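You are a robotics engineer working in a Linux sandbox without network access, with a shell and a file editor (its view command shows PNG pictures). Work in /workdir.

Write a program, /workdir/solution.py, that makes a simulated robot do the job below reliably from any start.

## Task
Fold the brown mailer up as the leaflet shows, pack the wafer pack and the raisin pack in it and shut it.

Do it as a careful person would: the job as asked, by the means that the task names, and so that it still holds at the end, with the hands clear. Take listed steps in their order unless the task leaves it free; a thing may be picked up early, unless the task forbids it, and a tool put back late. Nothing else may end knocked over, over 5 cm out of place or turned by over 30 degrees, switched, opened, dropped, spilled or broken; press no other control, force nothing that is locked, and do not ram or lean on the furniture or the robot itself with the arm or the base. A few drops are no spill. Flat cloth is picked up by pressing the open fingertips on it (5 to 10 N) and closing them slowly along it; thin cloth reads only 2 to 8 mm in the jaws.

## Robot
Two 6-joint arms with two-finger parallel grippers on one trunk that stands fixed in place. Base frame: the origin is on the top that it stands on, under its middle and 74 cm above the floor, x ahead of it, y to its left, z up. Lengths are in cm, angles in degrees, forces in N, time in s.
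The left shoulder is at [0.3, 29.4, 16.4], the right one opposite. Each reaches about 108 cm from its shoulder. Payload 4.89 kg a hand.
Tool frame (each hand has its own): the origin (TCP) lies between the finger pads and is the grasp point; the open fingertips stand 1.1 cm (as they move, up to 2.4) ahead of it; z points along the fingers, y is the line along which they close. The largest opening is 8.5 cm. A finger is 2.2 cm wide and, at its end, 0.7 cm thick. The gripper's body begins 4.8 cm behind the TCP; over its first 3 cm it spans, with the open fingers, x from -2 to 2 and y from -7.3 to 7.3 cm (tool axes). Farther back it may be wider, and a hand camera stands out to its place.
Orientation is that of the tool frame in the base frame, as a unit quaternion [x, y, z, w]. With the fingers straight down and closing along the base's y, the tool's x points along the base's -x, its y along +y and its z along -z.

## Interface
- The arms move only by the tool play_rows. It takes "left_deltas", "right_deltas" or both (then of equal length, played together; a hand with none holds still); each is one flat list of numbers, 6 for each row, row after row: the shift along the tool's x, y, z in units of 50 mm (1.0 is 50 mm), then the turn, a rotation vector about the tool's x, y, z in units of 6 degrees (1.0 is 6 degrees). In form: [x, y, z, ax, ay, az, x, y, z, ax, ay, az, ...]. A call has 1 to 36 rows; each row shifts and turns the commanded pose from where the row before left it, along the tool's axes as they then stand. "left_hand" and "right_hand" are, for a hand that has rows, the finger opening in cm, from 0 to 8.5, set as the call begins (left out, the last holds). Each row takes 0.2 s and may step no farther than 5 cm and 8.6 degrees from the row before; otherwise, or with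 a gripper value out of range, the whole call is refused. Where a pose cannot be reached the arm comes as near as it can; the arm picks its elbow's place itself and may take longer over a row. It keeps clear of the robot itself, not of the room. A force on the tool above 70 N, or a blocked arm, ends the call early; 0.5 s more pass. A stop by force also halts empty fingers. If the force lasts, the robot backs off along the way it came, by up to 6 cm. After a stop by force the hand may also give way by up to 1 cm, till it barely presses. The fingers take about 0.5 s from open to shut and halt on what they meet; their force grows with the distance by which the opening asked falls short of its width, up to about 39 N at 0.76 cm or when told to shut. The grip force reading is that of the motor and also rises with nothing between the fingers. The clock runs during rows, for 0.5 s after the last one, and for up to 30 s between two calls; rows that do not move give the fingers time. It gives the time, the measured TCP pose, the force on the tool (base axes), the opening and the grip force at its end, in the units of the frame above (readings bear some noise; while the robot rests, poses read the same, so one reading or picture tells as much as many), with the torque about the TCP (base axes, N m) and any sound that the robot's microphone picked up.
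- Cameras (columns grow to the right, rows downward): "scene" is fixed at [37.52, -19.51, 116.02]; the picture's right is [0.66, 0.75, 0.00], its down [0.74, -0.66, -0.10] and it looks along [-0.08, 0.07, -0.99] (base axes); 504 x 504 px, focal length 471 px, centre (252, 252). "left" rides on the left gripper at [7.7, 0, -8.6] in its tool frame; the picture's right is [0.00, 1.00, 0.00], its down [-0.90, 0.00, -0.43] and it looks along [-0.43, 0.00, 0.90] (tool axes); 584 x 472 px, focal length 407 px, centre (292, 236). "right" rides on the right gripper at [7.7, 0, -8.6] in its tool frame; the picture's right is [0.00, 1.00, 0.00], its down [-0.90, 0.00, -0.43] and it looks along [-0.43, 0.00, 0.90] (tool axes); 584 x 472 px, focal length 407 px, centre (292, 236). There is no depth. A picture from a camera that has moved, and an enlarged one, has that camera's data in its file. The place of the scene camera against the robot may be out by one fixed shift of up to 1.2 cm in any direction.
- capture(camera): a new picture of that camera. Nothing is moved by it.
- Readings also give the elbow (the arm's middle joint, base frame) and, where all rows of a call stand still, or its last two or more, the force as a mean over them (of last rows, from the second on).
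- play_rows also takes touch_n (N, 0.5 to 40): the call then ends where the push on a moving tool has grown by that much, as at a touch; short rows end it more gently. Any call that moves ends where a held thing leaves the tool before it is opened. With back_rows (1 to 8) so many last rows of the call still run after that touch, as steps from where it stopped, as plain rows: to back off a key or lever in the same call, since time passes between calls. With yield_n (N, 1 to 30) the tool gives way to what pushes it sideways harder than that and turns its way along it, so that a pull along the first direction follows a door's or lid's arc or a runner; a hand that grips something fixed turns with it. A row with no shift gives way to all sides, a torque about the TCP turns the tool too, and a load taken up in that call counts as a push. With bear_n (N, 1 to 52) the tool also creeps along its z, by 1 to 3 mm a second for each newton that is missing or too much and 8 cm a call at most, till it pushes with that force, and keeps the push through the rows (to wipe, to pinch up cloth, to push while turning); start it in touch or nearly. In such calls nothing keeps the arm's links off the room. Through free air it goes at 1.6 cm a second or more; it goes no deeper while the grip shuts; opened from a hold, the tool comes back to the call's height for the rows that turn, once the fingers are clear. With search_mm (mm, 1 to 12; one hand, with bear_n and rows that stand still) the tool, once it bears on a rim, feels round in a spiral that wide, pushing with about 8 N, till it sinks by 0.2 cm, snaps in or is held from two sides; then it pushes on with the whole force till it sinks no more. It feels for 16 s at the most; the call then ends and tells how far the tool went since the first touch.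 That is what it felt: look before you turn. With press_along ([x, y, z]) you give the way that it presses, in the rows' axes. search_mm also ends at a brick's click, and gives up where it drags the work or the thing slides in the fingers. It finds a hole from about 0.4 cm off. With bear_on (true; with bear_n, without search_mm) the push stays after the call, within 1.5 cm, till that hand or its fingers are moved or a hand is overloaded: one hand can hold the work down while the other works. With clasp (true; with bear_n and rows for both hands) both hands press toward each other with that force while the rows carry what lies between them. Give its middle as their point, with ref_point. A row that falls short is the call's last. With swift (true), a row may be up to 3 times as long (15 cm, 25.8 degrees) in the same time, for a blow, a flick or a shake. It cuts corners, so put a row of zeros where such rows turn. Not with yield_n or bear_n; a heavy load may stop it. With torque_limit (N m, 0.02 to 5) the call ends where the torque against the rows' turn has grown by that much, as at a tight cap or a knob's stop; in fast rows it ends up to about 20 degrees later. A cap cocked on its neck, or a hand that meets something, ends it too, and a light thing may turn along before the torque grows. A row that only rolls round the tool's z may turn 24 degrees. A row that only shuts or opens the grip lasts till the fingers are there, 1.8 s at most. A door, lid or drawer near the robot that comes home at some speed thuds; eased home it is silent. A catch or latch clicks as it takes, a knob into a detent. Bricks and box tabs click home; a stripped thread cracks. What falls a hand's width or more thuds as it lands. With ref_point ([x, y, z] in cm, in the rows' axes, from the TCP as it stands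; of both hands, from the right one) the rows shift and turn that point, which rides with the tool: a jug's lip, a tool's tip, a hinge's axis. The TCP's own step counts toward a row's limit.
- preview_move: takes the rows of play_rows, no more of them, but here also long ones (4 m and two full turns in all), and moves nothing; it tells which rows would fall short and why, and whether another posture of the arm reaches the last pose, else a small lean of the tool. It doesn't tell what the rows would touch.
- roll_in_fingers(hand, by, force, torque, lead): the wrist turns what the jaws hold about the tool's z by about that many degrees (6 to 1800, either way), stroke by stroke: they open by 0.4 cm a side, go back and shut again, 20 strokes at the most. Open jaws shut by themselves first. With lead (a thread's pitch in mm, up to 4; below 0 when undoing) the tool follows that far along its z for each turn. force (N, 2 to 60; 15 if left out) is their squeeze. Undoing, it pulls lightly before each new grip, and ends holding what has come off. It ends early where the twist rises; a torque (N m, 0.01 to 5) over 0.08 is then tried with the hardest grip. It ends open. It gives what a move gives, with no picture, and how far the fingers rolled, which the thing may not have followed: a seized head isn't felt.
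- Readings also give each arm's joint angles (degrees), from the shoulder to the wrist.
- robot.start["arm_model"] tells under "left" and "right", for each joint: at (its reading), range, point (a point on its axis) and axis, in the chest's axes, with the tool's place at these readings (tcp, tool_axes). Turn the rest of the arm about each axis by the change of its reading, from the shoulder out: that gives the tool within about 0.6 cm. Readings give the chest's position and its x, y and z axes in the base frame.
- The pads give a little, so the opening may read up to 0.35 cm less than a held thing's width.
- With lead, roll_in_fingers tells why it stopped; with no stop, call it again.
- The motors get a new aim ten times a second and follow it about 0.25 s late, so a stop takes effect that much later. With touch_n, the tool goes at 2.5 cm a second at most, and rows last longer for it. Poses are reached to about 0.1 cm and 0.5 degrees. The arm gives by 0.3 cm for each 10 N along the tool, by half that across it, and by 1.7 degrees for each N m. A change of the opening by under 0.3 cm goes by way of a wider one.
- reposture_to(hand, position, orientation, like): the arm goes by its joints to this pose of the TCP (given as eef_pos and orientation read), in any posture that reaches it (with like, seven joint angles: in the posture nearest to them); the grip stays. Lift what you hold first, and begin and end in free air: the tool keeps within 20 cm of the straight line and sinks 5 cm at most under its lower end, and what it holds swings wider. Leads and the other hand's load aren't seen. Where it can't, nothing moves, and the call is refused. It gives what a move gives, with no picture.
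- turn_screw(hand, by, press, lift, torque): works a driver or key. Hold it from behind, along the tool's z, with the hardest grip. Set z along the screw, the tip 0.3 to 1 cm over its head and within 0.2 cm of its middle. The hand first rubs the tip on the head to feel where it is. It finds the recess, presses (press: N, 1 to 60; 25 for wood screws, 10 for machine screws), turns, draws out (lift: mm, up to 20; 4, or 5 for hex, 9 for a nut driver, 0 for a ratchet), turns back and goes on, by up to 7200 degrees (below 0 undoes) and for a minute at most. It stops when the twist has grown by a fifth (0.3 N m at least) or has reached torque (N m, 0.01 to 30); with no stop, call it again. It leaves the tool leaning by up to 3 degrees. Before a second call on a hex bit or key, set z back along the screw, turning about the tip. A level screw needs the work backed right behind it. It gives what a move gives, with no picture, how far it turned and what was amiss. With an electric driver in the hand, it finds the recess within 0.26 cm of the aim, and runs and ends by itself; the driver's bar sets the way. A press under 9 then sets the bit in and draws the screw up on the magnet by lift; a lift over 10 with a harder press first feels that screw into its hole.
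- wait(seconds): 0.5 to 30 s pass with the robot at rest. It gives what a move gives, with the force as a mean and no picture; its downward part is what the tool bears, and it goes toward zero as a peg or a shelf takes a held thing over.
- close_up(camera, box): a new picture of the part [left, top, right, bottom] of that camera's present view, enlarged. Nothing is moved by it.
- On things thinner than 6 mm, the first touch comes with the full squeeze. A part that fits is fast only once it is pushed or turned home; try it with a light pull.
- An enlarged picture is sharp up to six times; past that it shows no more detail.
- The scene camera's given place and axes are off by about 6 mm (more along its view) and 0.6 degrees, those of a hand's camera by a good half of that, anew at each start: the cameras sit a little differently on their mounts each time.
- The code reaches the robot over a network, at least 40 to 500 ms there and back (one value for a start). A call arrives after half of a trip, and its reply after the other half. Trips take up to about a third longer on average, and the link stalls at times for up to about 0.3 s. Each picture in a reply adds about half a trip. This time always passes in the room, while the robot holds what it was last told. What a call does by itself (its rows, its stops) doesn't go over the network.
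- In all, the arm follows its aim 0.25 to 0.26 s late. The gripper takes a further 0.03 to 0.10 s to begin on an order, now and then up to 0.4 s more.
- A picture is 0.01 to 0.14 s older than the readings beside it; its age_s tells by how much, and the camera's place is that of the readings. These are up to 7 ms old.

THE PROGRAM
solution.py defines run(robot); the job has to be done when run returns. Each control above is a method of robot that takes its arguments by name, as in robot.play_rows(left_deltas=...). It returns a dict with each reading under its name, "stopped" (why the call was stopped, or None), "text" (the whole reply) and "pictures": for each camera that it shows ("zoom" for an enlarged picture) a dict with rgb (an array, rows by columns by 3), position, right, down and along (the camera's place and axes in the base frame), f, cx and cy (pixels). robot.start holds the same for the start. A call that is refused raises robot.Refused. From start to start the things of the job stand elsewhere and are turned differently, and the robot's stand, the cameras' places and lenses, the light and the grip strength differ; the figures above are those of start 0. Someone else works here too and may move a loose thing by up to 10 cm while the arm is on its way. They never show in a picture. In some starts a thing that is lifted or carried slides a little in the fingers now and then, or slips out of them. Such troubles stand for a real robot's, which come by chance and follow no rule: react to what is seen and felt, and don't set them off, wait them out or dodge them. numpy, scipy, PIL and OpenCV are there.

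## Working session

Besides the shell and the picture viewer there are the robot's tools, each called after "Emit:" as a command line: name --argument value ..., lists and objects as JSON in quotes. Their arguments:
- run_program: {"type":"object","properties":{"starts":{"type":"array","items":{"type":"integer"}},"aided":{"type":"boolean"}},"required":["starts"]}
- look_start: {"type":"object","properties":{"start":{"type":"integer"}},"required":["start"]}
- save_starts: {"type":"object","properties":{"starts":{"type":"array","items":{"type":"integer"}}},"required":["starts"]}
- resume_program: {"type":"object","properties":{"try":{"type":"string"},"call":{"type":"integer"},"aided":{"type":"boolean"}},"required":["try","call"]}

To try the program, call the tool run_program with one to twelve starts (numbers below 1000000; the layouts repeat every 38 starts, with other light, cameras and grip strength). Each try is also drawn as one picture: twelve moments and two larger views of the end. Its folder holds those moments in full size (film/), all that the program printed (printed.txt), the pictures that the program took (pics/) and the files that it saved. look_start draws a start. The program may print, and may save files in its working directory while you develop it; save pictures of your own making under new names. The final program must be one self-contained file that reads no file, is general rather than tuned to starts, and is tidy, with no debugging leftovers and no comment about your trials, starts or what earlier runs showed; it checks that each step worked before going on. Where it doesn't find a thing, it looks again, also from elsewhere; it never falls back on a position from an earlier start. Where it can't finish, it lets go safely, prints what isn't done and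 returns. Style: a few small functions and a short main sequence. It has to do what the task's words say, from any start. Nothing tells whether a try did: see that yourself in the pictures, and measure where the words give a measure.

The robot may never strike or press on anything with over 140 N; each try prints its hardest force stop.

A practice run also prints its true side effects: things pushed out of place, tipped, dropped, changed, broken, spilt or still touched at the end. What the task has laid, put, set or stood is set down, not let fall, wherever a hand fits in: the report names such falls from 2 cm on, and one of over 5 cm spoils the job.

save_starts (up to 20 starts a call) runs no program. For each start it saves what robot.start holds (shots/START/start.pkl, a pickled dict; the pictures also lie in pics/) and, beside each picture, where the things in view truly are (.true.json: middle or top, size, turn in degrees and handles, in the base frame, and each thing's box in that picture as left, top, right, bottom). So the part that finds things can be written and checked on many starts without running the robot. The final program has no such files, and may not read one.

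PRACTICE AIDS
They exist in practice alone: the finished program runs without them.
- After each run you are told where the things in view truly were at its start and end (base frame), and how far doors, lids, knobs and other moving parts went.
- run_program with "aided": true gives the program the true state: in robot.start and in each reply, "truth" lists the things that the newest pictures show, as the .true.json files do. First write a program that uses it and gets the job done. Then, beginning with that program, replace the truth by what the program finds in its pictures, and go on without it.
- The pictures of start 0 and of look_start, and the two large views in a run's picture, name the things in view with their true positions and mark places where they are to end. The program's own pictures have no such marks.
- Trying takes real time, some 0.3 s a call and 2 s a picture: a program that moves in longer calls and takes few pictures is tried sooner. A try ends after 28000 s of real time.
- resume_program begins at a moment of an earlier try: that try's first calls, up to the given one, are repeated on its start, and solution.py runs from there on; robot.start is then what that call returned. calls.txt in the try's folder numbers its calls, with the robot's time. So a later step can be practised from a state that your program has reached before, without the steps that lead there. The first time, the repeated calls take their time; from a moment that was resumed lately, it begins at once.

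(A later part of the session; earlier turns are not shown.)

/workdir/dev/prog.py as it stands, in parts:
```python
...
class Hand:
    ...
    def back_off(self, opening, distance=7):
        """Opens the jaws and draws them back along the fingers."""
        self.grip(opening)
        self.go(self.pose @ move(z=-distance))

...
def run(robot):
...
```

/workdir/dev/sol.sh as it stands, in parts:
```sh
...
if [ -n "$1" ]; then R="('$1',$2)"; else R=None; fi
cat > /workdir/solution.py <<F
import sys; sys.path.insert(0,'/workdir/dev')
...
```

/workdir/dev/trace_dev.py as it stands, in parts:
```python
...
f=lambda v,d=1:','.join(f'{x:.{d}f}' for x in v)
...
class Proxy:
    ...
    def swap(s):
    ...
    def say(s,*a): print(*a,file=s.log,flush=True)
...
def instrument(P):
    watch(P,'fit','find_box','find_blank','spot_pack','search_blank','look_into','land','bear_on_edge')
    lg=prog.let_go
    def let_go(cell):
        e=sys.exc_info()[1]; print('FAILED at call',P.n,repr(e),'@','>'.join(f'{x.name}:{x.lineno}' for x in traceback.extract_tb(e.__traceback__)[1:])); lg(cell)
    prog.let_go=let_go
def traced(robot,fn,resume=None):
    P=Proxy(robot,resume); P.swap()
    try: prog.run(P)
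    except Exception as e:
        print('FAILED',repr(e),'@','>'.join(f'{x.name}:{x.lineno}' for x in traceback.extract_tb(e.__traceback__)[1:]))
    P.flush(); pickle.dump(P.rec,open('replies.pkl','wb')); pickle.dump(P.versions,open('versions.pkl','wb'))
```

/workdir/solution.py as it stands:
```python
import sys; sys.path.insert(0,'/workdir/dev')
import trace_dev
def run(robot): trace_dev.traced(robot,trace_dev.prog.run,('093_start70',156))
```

```bash
cd /workdir; sed -n 830,1260p dev/prog.py
```

```text
        swept = [mailer, flat(25, -6, 90), flat(25, 6, 90), *slide(unflat(mailer), *ways[plan[0] if plan else hands[0]])]
        for name in [name for name in packs if in_the_way(name, packs[name], swept)]:
            park(cell, name)
            del packs[name]
        if not plan:
            nudge(cell, mailer)
            continue
        hand, pose, flap, path = plan
        hand.make_way([pose])
        hold(hand.other, mailer, inv(mailer) @ pose)
        if attempt > 2 or (abs(fit(cell.look("scene"), shape, before) - before)[:3] < (1.2, 1.2, 3)).all():
            break
    else:
        raise Failure("the blank could not be brought within reach")
    drawn = flap.crease
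    scoop(hand, flap)
    path = [pose @ inv(path[0]) @ flap.crease @ inv(drawn) @ path[0] for pose in path]
    hand.go(path[0], cm=1, deg=5)
    hand.other.make_way(path)
    hand.go(*path, cm=1.5, deg=4)
    hand.back_off(4, 4)
    return ways[hand][-1]


def fetch(cell):
    """Brings the blank beside the post, lid to the rear and front wall half raised.

    Returns the hand on that side, the blank's frame, and whether it lay backwards; then its tuck flap is raised too.
    """
    mailer = find_blank(cell, blank_shape())
    # The table stands in a corner: the leaflet and a wall are beyond the lid, and the room is open at the blank's +X.
    (x, y, _), reach, backwards = unflat(mailer), placed(mailer, BLANK)[:, 0], int(mailer[0, 1] > 0)
    near = cell.hands[backwards]
    if backwards:
        cell.leaflet_feet = [max(34.5, reach.max() - 2)]
        cell.walls = np.array([[-99, -95], [max(60.5, x + 53), max(62, y + 60)]])
    else:
        cell.leaflet_feet = [min(-6.5, reach.min() + 1)]
        cell.walls = np.array([[min(-28, x - 53), min(-62, y - 60)], [99, 95]])
    packs = {name: find_pack(cell, name) for name in PACKS}
    if backwards:
        place = drag_blank(cell, blank_shape(), mailer, {hand: [hand.mirror(place) for place in HALF_TURN] for hand in cell.hands}, packs)
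        mailer = find_blank(cell, blank_shape(flap=50), place)
    place = near.mirror(STATIONS[backwards][0])
    drag_blank(cell, blank_shape(flap=50 * backwards), mailer, dict.fromkeys(cell.hands, [place]), packs)
    mailer = find_blank(cell, blank_shape(50, 50 * backwards), place)
    check((abs(unflat(mailer) - place) < (2, 2, 5)).all(), "the blank did not follow the hand")
    return near, near.facing(mailer), backwards


# ---------------------------------------------------------------- front and back wall

def pusher(crease, camera, lean, angle, radius=4.8):
    """Shut fingers against the outside of a wall that stands at that angle."""
    half = 1.1 if camera == 0 else 0.7
    x, z = HINGE + radius * polar(angle) + (0.15 + half * abs(polar(angle + lean)[1])) * polar(angle - 90)
    return crease @ tips((x, 0, z), down(camera, 0, lean))


def overbend(hand, crease, camera, leans, start):
    """Bends a wall so far past upright that it springs back to upright. crease() is its crease's frame."""
    def at(angle):
        return pusher(crease(), camera, np.interp(angle, (55, 100, 135), leans), angle)
    angle = top = 156
    hand.go(*[at(a) for a in (55, 70, 85, 100, 115, 130, 140) if a >= start], cm=1.2)
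    for _ in range(5):
        hand.go(at(angle), cm=0.3, still=3)
        short = np.degrees((inv(crease()) @ (hand.pose - at(top)))[[0, 2], 3] @ polar(top - 90) / 4.8)
        if short < 1.4 or np.linalg.norm(hand.force) > 40:
            break
        angle += min(5, short + 1)
    check(short < 6 and np.linalg.norm(hand.force) > 2, "a wall could not be bent over")
    hand.cell.wait(2)
    hand.go(*[at(a) for a in (145, 130, 115, 100, 85, 70)], cm=1.5)


def raise_back_wall(hand, mailer, flap_is_flat):
    """Lifts the lid by the tuck flap, and with it the back wall, then bends the wall over from behind."""
    hand.make_way()
    held = hold(hand.other, mailer, hold_pose(-3.5, -2.5, -90, 35))
    flap = Flap(held() @ flat(-3, 22.89, 90), 5.66, -1)
    if not flap_is_flat:
        hand.travel(flap.under(25), 5)
    if flap_is_flat or not take(hand, flap):
        scoop(hand, flap)

    def lifted(angle):
        return move(*mailer[:3, :3] @ (0, *17.24 * (polar(angle) - (1, 0)))) @ flap.pinch()

    def behind(y, z, lean):
        return held() @ tips((-5, y, z), down(90, 90, lean))
    hand.go(*map(lifted, (10, 20, 35, 55, 75, 88, 100, 108)), cm=1.5)
    hand.cell.wait(3)
    hand.go(*map(lifted, (88, 75, 65)), cm=2)
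    check(hand.opening > 0.1, "the lid slipped from the jaws")
    hand.back_off(5)
    hand.cell.height = HIGH
    hand.travel(behind(26, 9, 12), 0, 26)
    hand.go(behind(24, 4.5, 12), behind(18, 4.5, 5), behind(10, 4.5, 0), cm=2)
    overbend(hand, lambda: held() @ flat(-5, 5.65, 90), 0, (0, 0, 30), 100)
    hand.go(behind(19, 4.5, 0), behind(24, 9, 12), behind(24, 26, 12))
    return held()


def raise_front_wall(hand, mailer):
    held = hold(hand.other, mailer, hold_pose(-16.5, 0, 180, 20))
    hand.travel(pusher(held() @ flat(-2, -5.65, -90), 90, 0, 25, 7), 0)
    overbend(hand, lambda: held() @ flat(-2, -5.65, -90), 90, (2, 20, 20), 55)
    hand.go(move(z=10) @ hand.aim)
    return held()


# ---------------------------------------------------------------- ears and side walls

# The shut fingertips' x, y, z; the wrist's lean outward and to the front; the camera's azimuth.
BACK_EAR = [(14.7, 11.2, 1.8, 38, 25, 0), (12.9, 11.2, 1.5, 43, 25, 0), (13.0, 7.8, 1.5, 45, 9, 0), (13.3, 6.2, 1.7, 46, 8, 0),
            (13.1, 4.2, 1.9, 45, 18, -12), (12.0, 2.6, 2.1, 36, 26, -40), (10.4, 1.9, 2.2, 24, 26, -70),
            (8.8, 1.9, 2.2, 18, 25, -90), (7.3, 2.5, 2.2, 18, 23, -90), (6.4, 3.8, 2.2, 18, 22, -90)]
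FRONT_EAR = [(10.3, -9.7, 1.3, 5, -2, -90), (11.2, -8.6, 1.3, 5, 1, -90), (12.8, -6.9, 1.3, 10, 5, -90),
             (13.3, -4.8, 1.4, 16, 6, -90), (12.4, -2.8, 1.6, 20, 4, -90), (10.2, -2.0, 2.4, 20, 0, -90),
             (9, -1.9, 3, 18, -2, -90), (7.5, -2.3, 3, 17, -4, -90), (6.6, -3.3, 3, 17, -6, -90)]
# The outer and the inner wall's angles while they rise on one pad.
RISE = [(4, 65), (15, 85), (32, 102), (50, 120), (70, 140), (84, 154)]
# The inner fingertip's x and z and the wrist's lean while it rolls the inner wall down.
CURL = [(19.5, 13, 10), (19.3, 8.3, 10), (15.2, 8.6, 10), (10.6, 9.8, 15), (7.7, 8.6, 22), (6.9, 7.3, 25), (6.6, 5.8, 15), (7.0, 4.7, 5)]
FLOOR_HOLD = tips((-7.5, 0.5, 0.9), rx(24) @ ry(-3) @ down(90))
WALL_HOLD = tips((-9, 0.3, 2.2), down(90, -90, 30))


def fold_ears(hand, held):
    for keys, height in ((BACK_EAR, HIGH), (FRONT_EAR, 11)):
        path = [tips((x, y, z), rx(front) @ ry(out) @ down(camera)) for x, y, z, out, front, camera in keys]
        hand.travel(held() @ path[0], 0, height)
        for part in path[1:5], path[5:]:
            hand.go(*[held() @ pose for pose in part], cm=1.2)
        hand.cell.wait(2)
        hand.go(*[held() @ pose for pose in (path[-2], path[-3], path[-4], move(z=6) @ path[-4])], cm=1.5)


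def roll_side(hand, held):
    """Raises the outer wall and rolls the inner wall over the ears. Returns held() moved to where the wall was felt."""
    flap = Flap(held() @ move(16.31, -0.2), 6.17, -1)
    drawn = flap.crease
    scoop(hand, flap)

    def felt():
        return held() @ inv(drawn) @ flap.crease

    def wall(y=-0.7):
        return Flap(felt() @ move(y=y), 6.17, -1)
    hand.grip(5)
    hand.go(*[wall(-0.2).under(inner, HINGE + (9.33, 0) + 6.98 * polar(outer)) for outer, inner in RISE], cm=0.9)
    hand.cell.wait(1)
    hand.go(*[wall().at(point, 5) for point in ((9, 13), (14, 14.5), (21, 14))], cm=2)
    hand.go(*[wall().at((x, z), lean, 4.3, -1) for x, z, lean in CURL[:2]], opening=4.3)
    for part in CURL[2:4], CURL[4:]:
        hand.go(*[wall().at((x, z), lean, 4.3, -1) for x, z, lean in part], cm=0.8)
    for opening, z in (3.2, 4.2), (2.2, 3.9), (1.4, 3.7), (0, 3.6):
        hand.go(wall().at((9.05, z), 0, opening, 0), cm=0.3, opening=opening)
    check(0.7 < hand.opening < 2.2, "a side wall did not roll over its ears")
    return felt


def seat_tabs(hand, held):
    """Pinches the doubled wall lightly and pushes it down, again and again, until its tabs click into the floor."""
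    def at(z):
        return held() @ tips((9, 3, z), down(-90, -90, 36))
    hand.grip(2)
    hand.go(at(3.2), cm=0.8, deg=5)
    hand.clicks = 0
    hand.grip(0.72)
    for _ in range(8):
        clicked = hand.clicks >= 2
        hand.go(at(1.6), cm=0.3)
        hand.bear(46, 8)
        if clicked:
            break
        for opening in (0, 1.5, 0.72) * (hand.clicks < 2):
            hand.grip(opening)
    hand.go(at(3.5), cm=0.5, opening=3)
    hand.go(at(3.5) @ move(z=-7))
    check(hand.clicks, "a side wall's tabs did not click home")


def fold_side(hand, held):
    fold_ears(hand, held)
    held = roll_side(hand, held)
    seat_tabs(hand, held)
    return held()


def take_over(hand, mailer):
    """This hand pinches the finished side wall at the mailer's +X, and the other one lets go."""
    pose = mailer @ FLIP_X @ WALL_HOLD
    hand.travel(pose @ move(z=-7), 4, LOW)
    hand.go(pose)
    hand.grip(0)
    check(0.7 < hand.opening < 1.3, "the jaws missed a side wall")
    if hand.other.opening > 0.2:
        hand.other.back_off(3)
    hand.other.rest()


def slide_box(hand, place, newtons=25):
    """The hand that pinches a side wall slides the box to the other hand's place for it, and holds it down."""
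    mailer = hand.other.side @ flat(*place)
    if hand.force[2] > 8:
        hand.go(move(z=GIVE * hand.force[2]) @ hand.aim, cm=0.3, still=2)
    hand.aim = hand.pose
    hand.go(mailer @ WALL_HOLD, cm=2, deg=4)
    check(hand.opening > 0.7, "the box slipped from the jaws")
    if newtons:
        hand.press(newtons)
    return hand.holding(mailer)


# ---------------------------------------------------------------- the lid

# The front fingertip, across the open lid and out of its plane, while a wing is folded.
WING = [(16, -3.2), (12.5, -3.2), (12.4, 2.3), (11.5, 4), (10.2, 4.6), (8.5, 4.6), (7, 4), (5.5, 2.5)]
BRACE = move(8.85, 0, 6.9) @ down(0, 0, 24) @ move(1.1) @ tips((0, 0, 0), np.eye(4), 8.5)


def lid(mailer, slope):
    """The frame of the lid, with its origin on the hinge, when it stands so far above level."""
    return mailer @ move(0, 5.65, HINGE[1]) @ rx(84) @ move(y=6.28) @ rx(96 - slope)


def fold_wing(hand, held):
    """Folds a wing flat onto the lid, from where it springs back to square."""
    frame = lid(held(), 114)

    def at(x, out, opening=5):
        return frame @ tips((x, 4.5, out - opening / 2), rz(112) @ rx(-90), opening)
    hand.travel(at(*WING[0]), 5)
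    hand.go(*[at(*key) for key in WING[1:]], cm=1)
    for opening in 3, 1.5, 0.8:
        hand.go(at(5.3, opening / 2 + 0.15, opening), cm=0.5, opening=opening)
    hand.cell.wait(2)
    hand.go(*[at(*key) for key in (*WING[:4:-1], (13, 4))], cm=0.8, opening=5)


def fold_tuck_flap(hand, held):
    """Pinches the flap from above and bends it past square, with the lid tipped back to keep the wrist high."""
    mailer = held()

    def at(angle, out=1.2):
        return lid(mailer, np.interp(angle, (65, 112), (112, 122))) @ move(4.5, 10.96) @ rx(angle) @ tips((0, out, 0), rx(90))
    hand.travel(at(0, 8), 8.5)
    hand.go(at(0))
    hand.grip(0)
    check(hand.opening > 0.1, "the jaws missed the tuck flap")
    hand.go(*map(at, (20, 40, 60, 80, 100, 112)), cm=1.5)
    hand.cell.wait(2)
    hand.go(*map(at, (100, 85, 65)), cm=1.5)
    hand.grip(3.4)
    hand.go(at(65, 7.5), move(z=8) @ at(65, 7.5))


def straddle(mailer, slope, lag):
    """One fingertip on the lid and one on the flap, bent past square; the tool lags behind the lid. Also gives the opening."""
    opening = 3.2 * polar(105)[1] / polar(lag)[0]
    corner = lid(mailer, slope) @ move(2, 11.11, -0.15)
    return corner @ tips((0, *3.2 * polar(105)), rx(90 - lag), opening, 1), opening


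def swing_lid(hand, mailer, start):
    """The other hand braces a side wall's rim; this one swings the lid down with the flap held in, and presses it home."""
    def pressing(slope, steepness=90):
        return lid(mailer, slope) @ tips((2, 7.2, -0.15), rx(90 + slope - steepness), 4.4, -1)

    def at(slope):
        return straddle(mailer, slope, np.interp(slope, (18, 35, 95), (45, 35, 5)))
    hand.make_way()
    hand.other.travel(move(z=0.5) @ mailer @ FLIP_X @ BRACE, 8.5)
    hand.other.press(30)
    pose, opening = at(start)
    hand.travel(pose @ move(z=-6), opening)
    hand.go(pose, cm=1)
    for slope in [slope for slope in (95, 75, 55, 35, 18) if slope < start - 9]:
        hand.go(at(slope + 9)[0], at(slope)[0], cm=1.2, opening=at(slope)[1])
    hand.go(pressing(14, 75), pressing(10), cm=0.7, deg=5)
    hand.go(pressing(-0.5), cm=0.4, still=5)
    hand.go(move(z=4) @ hand.aim, cm=0.8)
    hand.make_way()


def shut(hand, mailer):
    """Swings the lid down until it is seen to stay there."""
    mailer, slope = find_box(hand, mailer, [114])
    for _ in range(3):
        swing_lid(hand, hand.facing(mailer), max(slope, 28) + 2)
        mailer, slope = find_box(hand, mailer, [0, 30, 60])
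        if slope < 15:
            return
    raise Failure("the lid does not stay down")


# ---------------------------------------------------------------- packing

def look_into(hand, mailer, name):
    """The pack's place in the box's frame, or None where it isn't seen there."""
    seen = spot_pack(hand.cell.look(hand.name), name, 1.2)
    place = seen and (inv(mailer) @ seen[0])[:2, 3]
    return place if seen and (abs(place) < (7, 5)).all() else None


def put_in(cell, mailer, name, y, slid):
    """Brings the pack in over a side wall, sets it down at y and slides it back from there. Returns the hand."""
    def deliver(hand, grasp, span, way):
        over, spot = way[-1] @ grasp, move(*mailer[:2, 1] * (y + 4), -2.7) @ way[-1] @ grasp
        poses = [frame @ grasp for frame in way[:5] + [move(z=6) @ frame for frame in way[4::5]]] + [move(z=8.5) @ spot]
        if carry(hand, span, poses, spot):
            hand.go(move(*mailer[:2, 1] * slid, 0.1) @ hand.aim, cm=0.5)
        hand.grip(span + 0.8)
        hand.go(raised(hand.aim, 10), raised(over, 12))
        return look_into(hand, mailer, name) is not None

    def goals(side):
        beside, *above = [(mailer @ move(x * side, -4))[:2, 3] for x in (21, 11, 0)]
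        return [(unflat(mailer)[2], (min(beside[0], 28.5), beside[1]), *above)]
    return move_pack(cell, name, goals, deliver)


def push_back(hand, mailer):
    """Pushes the wafer pack to the back of the box, where the open jaws don't fit."""
    def at(y, z):
        return mailer @ tips((0, y, z), down(-90, 90, 5))
    hand.travel(at(-3.7, 9), 0)
    hand.go(at(-3.7, 0.9), cm=2)
    hand.go(at(-0.7, 0.9), at(-2.5, 2), cm=0.7)
    hand.go(at(-3.7, 10))


def pack_box(cell, mailer):
    cell.box = np.c_[placed(mailer, np.array([(x, y, z) for x in (-5, 0, 5) for y, z in ((0, 2), (7, 10), (9, 16))])), [6] * 9]
    for hand in cell.hands:
        hand.make_way()
    cell.height = LOW
    push_back(put_in(cell, mailer, "wafer", 0, 0), mailer)
    put_in(cell, mailer, "raisin", -2.7, 0.9).make_way()
    cell.height = HIGH


# ---------------------------------------------------------------- the job

def fold_box(near, mailer, backwards):
    """Folds the walls, the sides and the lid's flaps; returns the box's frame."""
    far, (_, for_side, for_wing, for_packing) = near.other, STATIONS[backwards]
    mailer = raise_front_wall(near, raise_back_wall(near, mailer, not backwards)) @ FLIP_X
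    held = hold(near, mailer, FLOOR_HOLD, opening=0)
    far.go(raised(far.aim, LOW))
    take_over(far, fold_side(far, held))
    fold_side(near, slide_box(far, for_side))
    near.rest()
    held = slide_box(far, for_wing)
    fold_wing(near, held)
    fold_tuck_flap(near, held)
    take_over(near, held())
    fold_wing(far, slide_box(near, for_wing))
    far.make_way()
    slide_box(near, for_packing, 0)
    near.back_off(3)
    return flat(*far.mirror(for_packing))


def let_go(cell):
    """Sets down what a hand still carries, opens both hands and draws them back."""
    for hand in cell.hands * 2:
        with contextlib.suppress(Failure, cell.robot.Refused):
            hand.aim, hand.other.load = hand.pose, 0
            if hand.opening > 3 and cell.reading[hand.name + "_finger_force"] > 10:
                hand.go(move(z=2 - hand.aim[2, 3]) @ hand.aim, cm=0.5, touch_n=3)
            if hand.aim[2, 3] < HIGH - 1:
                hand.back_off(min(hand.opening + 2, 8.5), 5)
                hand.go(raised(hand.aim, HIGH))


def run(robot):
    cell = Cell(robot)
    undone = ["folding the mailer", "packing it", "shutting it"]
    try:
        near, mailer, backwards = fetch(cell)
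        mailer = fold_box(near, mailer, backwards)
        undone.pop(0)
        pack_box(cell, mailer)
        undone.pop(0)
        shut(near, mailer)
        near.make_way()
    except (Failure, robot.Refused) as trouble:
        let_go(cell)
        print(f"Not done: {', '.join(undone)} ({trouble})")
```

```bash
cd /workdir; cat dev/trace_dev.py; cat dev/replay.py; cat dev/lay.py; ls runs/095_start70; head -5 runs/095_start70/calls.txt; cat runs/095_start70/printed.txt | tail -20; ls runs | sed 's/.*_start//' | sort -n | uniq -c | tr '\n' ' '; nproc
```

```text
"""logging proxy for practice runs"""
import os,sys,traceback,re,pickle,numpy as np
sys.path.insert(0,'/workdir/dev')
import prog
SKIP=('run','play','go','fold_box','<lambda>','<listcomp>','<genexpr>','wait','look')
def where():
    st=[f.name for f in traceback.extract_stack() if f.filename.endswith('prog.py')]
    return [n for n in st if n not in SKIP]
f=lambda v,d=1:','.join(f'{x:.{d}f}' for x in v)
def notes(r):
    t=r.get('text','')
    keep=[l.strip() for l in t.split('\n') if l.strip() and not re.match(r'\s*(time_s|left_|right_|chest|truth|picture|stops so far|left joints|right joints|hardest press)',l)]
    return ' | '.join(keep)
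class Proxy:
    def __init__(s,robot,resume=None,shots=()):
        s.old=pickle.load(open(f'/workdir/runs/{resume[0]}/replies.pkl','rb'))[:resume[1]+1] if resume else [('start',{},robot.start)]
        s.versions=[v for v in (pickle.load(open(f'/workdir/runs/{resume[0]}/versions.pkl','rb')) if resume else []) if v[0]<resume[1]]+[(len(s.old)-1,open('/workdir/dev/prog.py').read()+(open('/workdir/dev/over.py').read() if os.path.exists('/workdir/dev/over.py') else ''))]; s.cells=[]
        s.rec=s.old[:1]; s.r=robot; s.start=s.old[0][2]; s.Refused=robot.Refused; s.n=0; s.log=open('log.txt','w'); s.ang={}; s.pos={}; s.top=None; s.acc={}; s.shots=shots; s.t=0
    def swap(s):
        for n,src in s.versions:
            if n==s.n:
                keep={k:getattr(prog,k) for k in ('Failure','Cell','Hand','Flap')}
                exec(compile(src,'/workdir/dev/prog.py','exec'),vars(prog))
                for k,c in keep.items():
                    for a,v in vars(getattr(prog,k)).items():
                        if not a.startswith('__') or a=='__init__': setattr(c,a,v)
                    setattr(prog,k,c)
                instrument(s)
    def say(s,*a): print(*a,file=s.log,flush=True)
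    def __getattr__(s,name):
        def call(**k):
            w=where(); top='>'.join(w[:2]) if w and w[0] in('fetch','fold_side','pack_box','shut') else (w or [''])[0]
            if top!=s.top:
                s.flush(); s.top=top; s.first=s.n+1
            if s.n+1<len(s.old):
                n0,k0,r=s.old[s.n+1]
                if n0!=name or set(k0)!=set(k) or any(np.shape(k0[a])!=np.shape(k[a]) or (k0[a]!=k[a] if isinstance(k[a],str) else np.abs(np.subtract(k0[a],k[a],dtype=float)).max()>0.02) for a in k): print('DIVERGED at',s.n+1,w); raise SystemExit
            else: r=getattr(s.r,name)(**k)
            s.rec.append((name,k,dict(r)))
            s.n+=1; s.t=r.get('time_s',s.t)
            ch=[]
            for t in r.get('truth') or []:
                n=t['name']
                if 'now' in t:
                    a=''.join(x[0] for x in n.split()[2:]) if n.split()[-1]!='lid' else 'lid'
                    if abs(t['now']-s.ang.get(a,0))>1.5: s.ang[a]=t['now']; ch.append(f"{a}={t['now']:.0f}"); s.acc[a]=ch[-1]
                elif 'centre' in t and 'yaw' in t and len(n.split())==2:
                    v=np.r_[t['centre'],t['yaw']]; a={'brown':'M','wafer':'W','raisin':'R'}.get(n.split()[0],'Leaf')
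                    if a not in s.pos or (abs(v-s.pos[a])>(0.15,0.15,0.15,0.9)).any():
                        s.pos[a]=v; ch.append(f"{a}({f(v[:3])},{v[3]:.0f}"+(f" tilt{t['tilt']}" if t.get('tilt') else '')+')'); s.acc[a]=ch[-1]
            hs=[h for h in('left','right') if h+'_deltas' in k]
            d=' '.join(f"{h[0]}:{f(r[h+'_eef_pos'])} F{f(r[h+'_contact_force'],0)} o{r[h+'_opening']}/{r[h+'_finger_force']:.0f}" for h in hs)
            x=notes(r) if name=='play_rows' else ''
            x=re.sub(r'stopped in row (\d+) \(\w+ hand\): the force on the tool changed.*',r'touch \1',x); x=re.sub(r'stopped in row (\d+) \(\w+ hand\): the held thing left.*',r'left-tool \1',x)
            if x and not re.fullmatch(r'(heard: [click, ]*)?( \| )?((touch|left-tool) \d+)?',x) and s.n+1>len(s.old): print('   !',s.n,w[-2:],x[:260])
            s.say(s.n,'>'.join(w[-2:]),name if name!='play_rows' else '',k.get('camera',''),d,'|',*ch,('!! '+x[:230]) if x else '')
            s.swap()
            return r
        return call
    def flush(s):
        if s.top is not None and s.n+1>=len(s.old): print(f'[{s.first}-{s.n}] {s.t:.0f}s',s.top,*s.acc.values())
        s.acc={}
def watch(P,*names):
    def wrapf(n,fn):
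        def g(*a,**k):
            r=fn(*a,**k); v=r[0] if isinstance(r,tuple) and len(r)==2 and isinstance(r[0],np.ndarray) else r
            P.say('    =',n,f(prog.unflat(v),2) if isinstance(v,np.ndarray) and v.shape==(4,4) else f([np.nan if x is None else x for x in v],2) if isinstance(v,(np.ndarray,tuple)) else v,r[1] if v is not r else ''); return r
        return g
    for n in names: setattr(prog,n,wrapf(n,getattr(prog,n)))
def instrument(P):
    watch(P,'fit','find_box','find_blank','spot_pack','search_blank','look_into','land','bear_on_edge')
    lg=prog.let_go
    def let_go(cell):
        e=sys.exc_info()[1]; print('FAILED at call',P.n,repr(e),'@','>'.join(f'{x.name}:{x.lineno}' for x in traceback.extract_tb(e.__traceback__)[1:])); lg(cell)
    prog.let_go=let_go
def traced(robot,fn,resume=None):
    P=Proxy(robot,resume); P.swap()
    try: prog.run(P)
    except Exception as e:
        print('FAILED',repr(e),'@','>'.join(f'{x.name}:{x.lineno}' for x in traceback.extract_tb(e.__traceback__)[1:]))
    P.flush(); pickle.dump(P.rec,open('replies.pkl','wb')); pickle.dump(P.versions,open('versions.pkl','wb'))
"""offline check that a recorded run replays: python dev/replay.py run call"""
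import sys,os; sys.path.insert(0,'/workdir/dev'); os.chdir('/tmp')
import trace_dev
class R:
    class Refused(Exception): pass
    def __getattr__(s,n): print('reached live call',n); os._exit(0)
R.start=None
trace_dev.traced(R(),None,(sys.argv[1],int(sys.argv[2])))
import json,glob,numpy as np
def things(s):
    out={}
    for f in glob.glob(f'/workdir/shots/{s}/pics/*.true.json'):
        for t in json.load(open(f))['things']: out[t['name']]=t
    return out
if __name__=='__main__':
    for s in range(38):
        T=things(s); r=[]
        for n in ('brown mailer','wafer pack','raisin pack'):
            t=T.get(n); r.append(f"{t['centre'][0]:5.1f} {t['centre'][1]:5.1f} {t['yaw']:5.0f}" if t else ' '*17)
        o=[(n,t.get('centre'),t.get('yaw'),t.get('size')) for n,t in T.items() if not n.startswith(('brown','wafer','raisin'))]
        print(s,' | '.join(r),o)
calls.txt
film
film.png
log.txt
pics
printed.txt
replies.pkl
solution.py
versions.pkl
1 3.5 s play_rows
2 4.3 s play_rows
3 7.7 s play_rows
4 8.6 s play_rows
5 8.7 s capture
[220-233] 469s fold_side>seat_tabs rwt=90 M(27.1,-15.9,0.2,90) riw=91 lwt=86
[234-235] 475s rest
[236-239] 483s slide_box M(26.9,-7.1,0.3,51 tilt1)
[240-247] 503s fold_wing M(27.1,-7.0,0.2,50) rlw=97 lid=-20
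[248-257] 529s fold_tuck_flap lid=-16 tf=62
[258-265] 545s take_over liw=93 lwt=88
[266-268] 553s slide_box M(27.1,6.9,0.2,130)
[269-276] 574s fold_wing llw=98 lid=-20
[277-278] 580s make_way
[279-280] 586s slide_box M(24.9,4.1,0.4,65 tilt1)
[281-282] 589s back_off M(24.9,4.1,0.2,65)
[283-284] 594s pack_box>make_way
[285-312] 639s pack_box>put_in Leaf(-27.7,-16.0,13.3,96) W(25.1,4.2,1.2,-115)
[313-317] 649s pack_box>push_back W(22.8,5.4,1.2,-116)
[318-333] 677s pack_box>put_in R(26.2,3.3,1.2,-115)
[334-335] 682s pack_box>make_way
[336-341] 692s shut>find_box
[342-360] 733s shut>swing_lid lfe=91 W(22.7,5.4,1.2,-115) tf=83 lid=95
[361-368] 748s shut>find_box lfe=89
[369-370] 757s make_way
     47 1      25 5       3 12       1 18       1 33       1 46       2 70       8 71       7 72 2
```

```bash
cd /workdir; python dev/lay.py; cat dev/mock.py
```

```text
0  20.2  -4.2   116 |  24.1 -45.0   150 |  14.6  26.0    54 []
1  21.0   3.2    86 |  19.1 -32.2   162 |  12.1  28.7    75 []
2  23.4   1.5    79 |   4.3 -23.6  -137 |  12.0  24.4     4 []
3  11.4  12.9   -92 |  32.3  46.7    67 |                   [('mailer leaflet', [51.6, 21.2, 13.3], -78.0, [42.0, 19.3, 26.5])]
4  25.2  -0.4    95 |  21.2 -43.3   131 |  23.7  37.1    -5 []
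5  29.7  -0.6    94 |  29.3 -33.9   156 |  23.6  42.6  -154 []
6  16.3   7.2    84 |  22.5 -25.5   172 |  19.5  36.7   -61 []
7  28.4   5.2    69 |  23.8 -33.2    87 |  24.9  32.3   -28 []
8  11.8   9.8   -91 |  23.8  39.0  -170 |  13.7 -24.8    22 [('mailer leaflet', [52.1, 10.2, 13.3], -99.0, [42.0, 19.3, 26.5])]
9  20.3  -1.1   121 |  10.4 -27.7   -47 |  14.4  24.7   116 []
10  22.7   3.5   108 |  20.3 -25.2  -175 |  27.8  35.8  -163 []
11  28.1   8.2    95 |   8.0 -26.7  -161 |  14.5  29.9    90 []
12  17.0   4.3    89 |  26.9 -27.5    26 |  17.8  36.5   130 []
13  24.7   9.5   107 |  22.8 -32.3  -167 |  20.8  39.0     1 []
14  16.5   0.3    68 |  16.3 -31.7    69 |  13.4  21.3   166 []
15  18.4   9.5    58 |  22.1 -26.5   -86 |                   []
16  23.0   4.9    79 |  11.3 -26.0    72 |  -0.5  26.5   141 []
17   5.0 -21.1  -128 |   6.8  12.9  -156 |                   [('mailer leaflet', [45.8, -7.5, 13.3], -78.0, [42.0, 19.3, 26.5])]
18   0.0  17.4   -70 |  25.1  51.0   156 |  22.7 -19.8    79 [('mailer leaflet', [47.2, 11.3, 13.3], -81.0, [42.0, 19.3, 26.5])]
19  24.2   1.6    71 |                   |  24.1  29.0   -84 []
20  22.7   1.0    64 |  28.6 -32.3   163 |  32.0  32.5   119 []
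21  22.1  -6.1    68 |   3.9 -26.9   -88 |  23.5  37.3  -160 []
22  23.7 -12.0    75 |  33.2 -38.3   -79 |  22.5  30.6    48 []
23  15.1   5.6    68 |   0.9 -26.5   -56 |  20.6  37.6   -91 []
24  27.5  -6.3    77 |                   |  23.0  33.6   -99 []
25  24.4   2.2   116 |  15.3 -26.8   129 |  28.5  36.5   -52 []
26  24.1   9.4   114 |  15.4 -23.7    71 |                   []
27   3.6  21.3  -107 |  26.7  40.0    22 |  13.0  -6.1    10 [('mailer leaflet', [48.4, 2.0, 13.3], -89.0, [42.0, 19.3, 26.5])]
28  22.5   5.2   107 |   9.9 -26.2  -124 |  24.6  38.6   135 []
29  24.9  11.2    88 |   7.1 -21.7    42 |  19.8  40.1   130 []
30  18.6  10.0    75 |  13.8 -21.3    91 |                   []
31  24.1  -3.3    82 |  27.8 -35.1    61 |  18.7  28.5   177 []
32  20.1  -4.6    98 |  -0.3 -29.1   -40 |   2.2  27.4   -69 []
33   0.9  17.6  -107 |  29.2  49.3    37 |   7.9 -20.4    50 [('mailer leaflet', [46.0, 3.1, 13.3], -89.0, [42.0, 19.3, 26.5])]
34  16.9 -11.1   110 |  15.7 -62.7   -44 |  23.0  13.1    12 []
35   7.6  18.0   -62 |  23.8  54.4   173 |  27.4 -16.0   150 [('mailer leaflet', [47.1, 7.4, 13.3], -96.0, [42.0, 19.3, 26.5])]
36  12.8  -6.9   -96 |  13.1  26.3   158 |  20.6 -40.7    24 [('mailer leaflet', [52.6, -10.2, 13.3], -101.0, [42.0, 19.3, 26.5])]
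37   3.6 -20.9   -77 |  23.9  19.9   163 |  21.0 -39.1    71 [('mailer leaflet', [44.5, -11.6, 13.3], -90.0, [42.0, 19.3, 26.5])]
"""kinematic dry run: python dev/mock.py starts..."""
import sys,pickle,time,copy,traceback,json,os; sys.path.insert(0,'/workdir/dev')
import prog
from prog import *
from lay import things
EXTRA=json.load(open('/workdir/dev/extra.json')) if os.path.exists('/workdir/dev/extra.json') else {}
LIDM=float(os.environ.get('LIDM',1.5))
def where():
    st=[f.name for f in traceback.extract_stack() if f.filename.endswith('prog.py')]
    return '>'.join([n for n in st if n not in('run','play','go','fold_box','fold_side','<lambda>')][-3:])
def lidpts(wings,slope=112):
    pts=[(x,y,0) for x in np.linspace(-8.3,8.3,9) for y in np.linspace(0,11,6)]
    pts+=[(x,y,0) for x in np.linspace(-8,8,9) for y in np.linspace(11,16.6,4)] if len(wings)==2 else []
    pts+=[(sg*x,y-11.93,0) for sg in wings for x,y in HALF_BLANK[13:20]+[(13.65,18.4),(11,21.2)]]
    return placed(lid(np.eye(4),slope),np.array(pts))
class Robot:
    class Refused(Exception): pass
    def __init__(s,n):
        s.start=pickle.load(open(f'/workdir/shots/{n}/start.pkl','rb')); s.r={k:v for k,v in s.start.items() if k!='pictures'}; s.t=0; s.calls=0; s.low={}
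        T=things(n); s.P={k:flat(*T[k+' pack']['centre'][:2],T[k+' pack']['yaw']) if k+' pack' in T else flat(*EXTRA.get(f'{n}{k}',(18,36*(1 if (k=='raisin')==(T['brown mailer']['yaw']>0) else -1),30))) for k in PACKS}
        s.M=flat(*T['brown mailer']['centre'][:2],T['brown mailer']['yaw']); s.leaf=T.get('mailer leaflet'); s.q={}; s.log=[]; s.ext=[0,0]; s.lidmin={}
    def wait(s,seconds): s.t+=seconds+0.3; return s.r
    def play_rows(s,**k):
        h='left' if 'left_deltas' in k else 'right'; hand=s.cell.hands[h=='right']; R=np.reshape(k[h+'_deltas'],(-1,6)); P=hand.pose; s.t+=0.2*len(R)+0.8; s.calls+=1
        assert len(R)<=36 and np.linalg.norm(R[:,:3],axis=1).max()<=1 and np.linalg.norm(R[:,3:],axis=1).max()<=8.6/6
        oth=hand.other.balls(hand.other.joints); w=where(); feet=s.cell.leaflet_feet; q0=hand.joints
        for r in R:
            D=move(*r[:3]*5); D[:3,:3]=Rotation.from_rotvec(r[3:]*6,degrees=True).as_matrix(); P=P@D
            c=hand.clearances(P,oth); q=hand.solve(P)
            if q is None: print('UNREACHABLE',w); raise SystemExit
            if abs(q-q0).max()>100: c[0]=-50
            q0=q; B=hand.balls(q); s.ext=[min(s.ext[0],(B[:,0]-B[:,3]).min()),max(s.ext[1],(B[:,0]+B[:,3]).max())]
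            if s.leaf:
                B=hand.balls(q); L=placed(inv(flat(*s.leaf['centre'][:2],s.leaf['yaw'])),B[:,:3]); c[4]=(np.max([(0.5*L[:,2]-(L[:,1]+9.65))/1.12,L[:,2]-26.5,abs(L[:,0])-21],axis=0)-B[:,3]).min()
            c=np.r_[c,9]
            if len(s.cell.box) and getattr(s,'lid',None) is not None and ('deliver' in w or 'push_back' in w or 'pick' in w or 'lay' in w):
                pts=np.vstack([placed(s.M,np.array([a+(b-a)*t for pan in box_shape(114)(0)[5:] for a,b in zip(pan,np.roll(pan,1,0)) for t in np.linspace(0,1,8)])),placed(s.M,lidpts([]))])
                g=gap(hand.balls(q)[LINK==5],np.c_[pts,np.zeros(len(pts))])
                if g<float(os.environ.get('TL',-9)): A=hand.balls(q)[LINK==5]; i=np.argmin([gap(a[None],np.c_[pts,np.zeros(len(pts))]) for a in A]); print(w,h,round(g,1),(inv(s.M)@P)[:3,3].round(1),BALLS[LINK==5][i][1:5],placed(inv(s.M),A[i,:3]).round(1))
                if g<-0.6: s.low[(w,h[0],'toollid')]=min(s.low.get((w,h[0],'toollid'),9),g)
            if getattr(s,'lid',None) is not None:
                if 'slide_box' in w and 'press' not in w: s.F=P@inv(proper(s.F0@WALL_HOLD))@s.F0
                pts=placed(s.F,lidpts(s.lid)); c[-1]=gap(hand.balls(q)[LINK<5],np.c_[pts,np.zeros(len(pts))])-LIDM-0.6; s.lidmin[(w.split('>')[0],h[0])]=min(s.lidmin.get((w.split('>')[0],h[0]),99),c[-1]+LIDM+0.6)
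            for i,n in enumerate('lim self post other leaf wall table box low lid'.split()):
                if n=='low': continue
                if c[i]<-0.6 and s.calls>6 and not (w.startswith(('raise_back','raise_front')) and n=='leaf' and c[i]>-1.2): s.low[(w,h[0],n)]=min(s.low.get((w,h[0],n),9),c[i])
        s.r=dict(s.r,text='click, click',stopped=None); s.r[h+'_eef_pos']=P[:3,3]; s.r[h+'_orientation']=Rotation.from_matrix(P[:3,:3]).as_quat(); s.r[h+'_contact_force']=[0,0,0]
        if h+'_hand' in k: s.r[h+'_opening']=k[h+'_hand']+(0.7 if 'pick' in w else 0) or (0 if 'hold>travel' in w else 0.9)
        return s.r
def dry(n,verbose=False):
    R=Robot(n); saved=dict(vars(prog)); init=Cell.__init__; look=Cell.look
    def ini(s,r): init(s,r); R.cell=s
    Cell.__init__=ini; Cell.look=lambda s,c:{'cam':c}
    def chk(ok,t):
        if not ok and any(w in t for w in('reach','way','view')): raise Failure(t)
    prog.check=chk; prog.search_blank=lambda p:unflat(R.M); prog.fit=lambda p,s,pl:np.r_[unflat(R.M),0]; prog.match=lambda *a:(1,1)
    prog.spot_pack=lambda p,name,z=0:(R.P[name],True)
    def scoop(hand,flap,height=14):
        hand.travel(flap.at((flap.length+0.5,1.2)),5,height); hand.go(flap.at((flap.length-0.7,0))); hand.go(flap.at(flap.length*polar(68))); hand.go(flap.under(25)); R.t+=14; prog.take(hand,flap)
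    prog.scoop=scoop
    def drag(*a,**k):
        p=saved['drag_blank'](*a,**k); R.M=flat(*p); return p
    prog.drag_blank=drag
    def pack(cell,m): R.M=m; saved['pack_box'](cell,m)
    prog.pack_box=pack
    def after(name,fn):
        def g(*a,**k):
            r=saved[name](*a,**k); fn(r,*a); return r
        setattr(prog,name,g)
    def setlid(r,hand,*a): R.F=hand.facing(r); R.lid=[1,-1]
    after('raise_back_wall',setlid)
    def slide_box(hand,place,newtons=25):
        R.F0=R.F=hand.other.facing(R.F); return saved['slide_box'](hand,place,newtons)
    prog.slide_box=slide_box
    def wing(r,hand,held): R.F=held(); R.lid=[-1] if len(R.lid)==2 else []
    after('fold_wing',wing)
    def tk(hand,mailer):
        if len(R.lid)==1: R.F=R.F@FLIP_X; R.lid=[1]
        saved['take_over'](hand,mailer)
    prog.take_over=tk
    def sw(*a): R.lid=None; saved['swing_lid'](*a)
    prog.swing_lid=sw
    def lg(cell): raise
    prog.let_go=lg
    def plan(near,mailer,places):
        r=saved['plan_drag'](near,mailer,places)
        if r: F=inv(near.facing(mailer)); t=F@r[1]@[0,0,1.1,1]; R.log.append(f"DRAG{near.name[0]}({t[0]:.0f},{t[1]:.0f})@{(F@r[2].crease)[0,3]:.0f}/{np.degrees(np.arcsin(-r[3][0][2,2])):.0f}")
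        return r
    prog.plan_drag=plan
    def nudge(cell,m):
        saved['nudge'](cell,m); spot=m@move(y=14 if m[0,1]>0 else -2); way=np.array([18 if m[0,1]>0 else 26,np.clip(spot[1,3],-12,12)])-spot[:2,3]; R.M=move(*0.9*way)@R.M; R.log.append('nudge')
    prog.nudge=nudge
    def pick(name,pack,hand,grasp,span,way):
        r=saved['pick'](name,pack,hand,grasp,span,way)
        if r[0]: R.P[name]=move(z=-3)@way[-1]
        y=abs(way[-1][1,3]); R.log.append(f"{name[0]}{'P' if y>40 else 'H' if y>20 else 'B'}:{hand.name[0]}{np.degrees(np.arccos(-grasp[2,2])):.0f}"+(f"t{wrap(unflat(grasp@ry(0)@rz(90))[2],90):.0f}" if abs(grasp[0,1]*grasp[1,1])>0.01 else '')+('' if r[0] else '!')); return r
    prog.pick=pick
    t=time.time()
    try: prog.run(R); end='ok'
    except Failure as e: end='FAIL '+str(e)+' @'+'>'.join(f.name for f in traceback.extract_tb(e.__traceback__)[2:])
    vars(prog).update(saved); Cell.__init__=init; Cell.look=look
    print(n,end,f'x{R.ext[0]:.0f}..{R.ext[1]:.0f}',f'{R.t:.0f}s {R.calls} calls cpu {time.time()-t:.0f}',' '.join(R.log),'|',' '.join(f'{w}:{h}:{k}={v:.1f}' for (w,h,k),v in R.low.items()),flush=True)
if __name__=='__main__':
    for n in sys.argv[1:]: dry(int(n))
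```

```bash
cd /workdir; python - <<'E'
s=open('dev/prog.py').read()
s=s.replace("hand.back_off(min(hand.opening + 2, 8.5), 5)","hand.back_off(np.clip(hand.opening + 1, 5.5, 8.5), 5)")
open('dev/prog.py','w').write(s)
E
cat > dev/inline.py <<'E'
"""writes solution.py = prog.py + an inline call logger (needs no other file)"""
p=open('/workdir/dev/prog.py').read(); t=open('/workdir/dev/trace_dev.py').read()
t=t.replace('"""logging proxy for practice runs"""\n','').replace("sys.path.insert(0,'/workdir/dev')\nimport prog\n",
"class _G:\n    def __getattr__(s,n): return globals()[n]\n    def __setattr__(s,n,v): globals()[n]=v\nprog=_G(); _run=run\n")
t=t.replace("f.filename.endswith('prog.py')","f.filename==_run.__code__.co_filename and f.lineno<=%d"%p.count('\n'))
a=t.index("        s.old=pickle.load"); b=t.index("        s.rec=s.old[:1]")
t=t[:a]+"        s.old=[('start',{},robot.start)]\n"+t[b:]
a=t.index("    def swap(s):"); b=t.index("    def say(")
t=t[:a]+"    def swap(s): pass\n"+t[b:]
t=t.replace("P=Proxy(robot,resume); P.swap()","P=Proxy(robot,resume); instrument(P)").replace("prog.run(P)","_run(P)").replace("; pickle.dump(P.versions,open('versions.pkl','wb'))","")
t+="def run(robot): traced(robot,None)\n"
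open('/workdir/solution.py','w').write(p+'\n\n# ==== LOGGER\n'+t)
E
python dev/inline.py; tail -62 solution.py | cut -c1-150 | head -20; python - <<'E'
import sys; sys.path.insert(0,'/workdir'); import os; os.chdir('/tmp')
import solution,pickle
old=pickle.load(open('/workdir/runs/093_start46/replies.pkl','rb'))
class R:
    class Refused(Exception): pass
    start=old[0][2]; i=0
    def __getattr__(s,n):
        def c(**k):
            R.i+=1
            if R.i>25: print(open('/tmp/log.txt').read()[:1500]); os._exit(0)
            assert old[R.i][0]==n; return old[R.i][2]
        return c
solution.run(R())
E
```

```text
    t=r.get('text','')
    keep=[l.strip() for l in t.split('\n') if l.strip() and not re.match(r'\s*(time_s|left_|right_|chest|truth|picture|stops so far|left joints|right 
    return ' | '.join(keep)
class Proxy:
    def __init__(s,robot,resume=None,shots=()):
        s.old=[('start',{},robot.start)]
        s.rec=s.old[:1]; s.r=robot; s.start=s.old[0][2]; s.Refused=robot.Refused; s.n=0; s.log=open('log.txt','w'); s.ang={}; s.pos={}; s.top=None; s.
    def swap(s): pass
    def say(s,*a): print(*a,file=s.log,flush=True)
    def __getattr__(s,name):
        def call(**k):
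            w=where(); top='>'.join(w[:2]) if w and w[0] in('fetch','fold_side','pack_box','shut') else (w or [''])[0]
            if top!=s.top:
                s.flush(); s.top=top; s.first=s.n+1
            if s.n+1<len(s.old):
                n0,k0,r=s.old[s.n+1]
                if n0!=name or set(k0)!=set(k) or any(np.shape(k0[a])!=np.shape(k[a]) or (k0[a]!=k[a] if isinstance(k[a],str) else np.abs(np.subtract(
            else: r=getattr(s.r,name)(**k)
            s.rec.append((name,k,dict(r)))
            s.n+=1; s.t=r.get('time_s',s.t)
```

```bash
head -c 1200 /tmp/log.txt
```

```text
1 rest>travel   l:30.0,25.0,28.0 F-0,1,0 o8.53/0 | M(11.8,9.8,0.2,-91) W(23.8,39.0,0.9,-170) R(13.7,-24.8,0.9,22) Leaf(52.1,10.3,13.3,-99) 
2 rest>travel   l:30.1,25.0,27.9 F0,1,0 o8.53/0 | 
3 rest>travel   r:30.0,-24.9,28.0 F-1,-0,0 o8.52/0 | 
4 rest>travel   r:30.0,-25.0,28.0 F0,-0,0 o8.52/0 | 
5 fetch>find_blank capture scene  | 
6 fetch>find_blank capture left  | 
7 fetch>find_blank capture right  | 
    = search_blank 12.00,10.00,-92.00 
8 make_way>travel   l:34.0,35.9,36.0 F0,0,0 o8.53/0 | 
9 make_way>travel   l:34.0,36.0,36.0 F0,-0,-1 o8.53/0 | 
10 view>travel   r:17.0,2.7,32.8 F0,-0,-0 o8.52/0 | 
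11 view>travel   r:17.0,2.8,33.0 F0,0,-1 o8.52/0 | 
12 measure>view capture right  | 
13 view>travel   r:17.0,16.9,33.1 F0,0,1 o8.52/0 | 
14 view>travel   r:17.0,16.9,33.0 F-1,-0,0 o8.52/0 | 
15 measure>view capture right  | 
    = fit 11.45,9.54,-91.32,0.01 
    = fit 12.25,10.00,-91.50,0.06 
    = find_blank 11.85,9.77,-91.41 
16 fetch>find_pack capture scene  | 
    = spot_pack 28.12,38.03,60.16 False
17 make_way>travel   r:33.8,-36.1,35.7 F-0,0,0 o8.52/0 | 
18 make_way>travel   r:34.0,-36.0,35.9 F-0,1,0 o8.52/0 | 
19 view>travel   l:28.2,31.1,33.0 F2,0,1 o8.53/0 | 
20 view>trav
```

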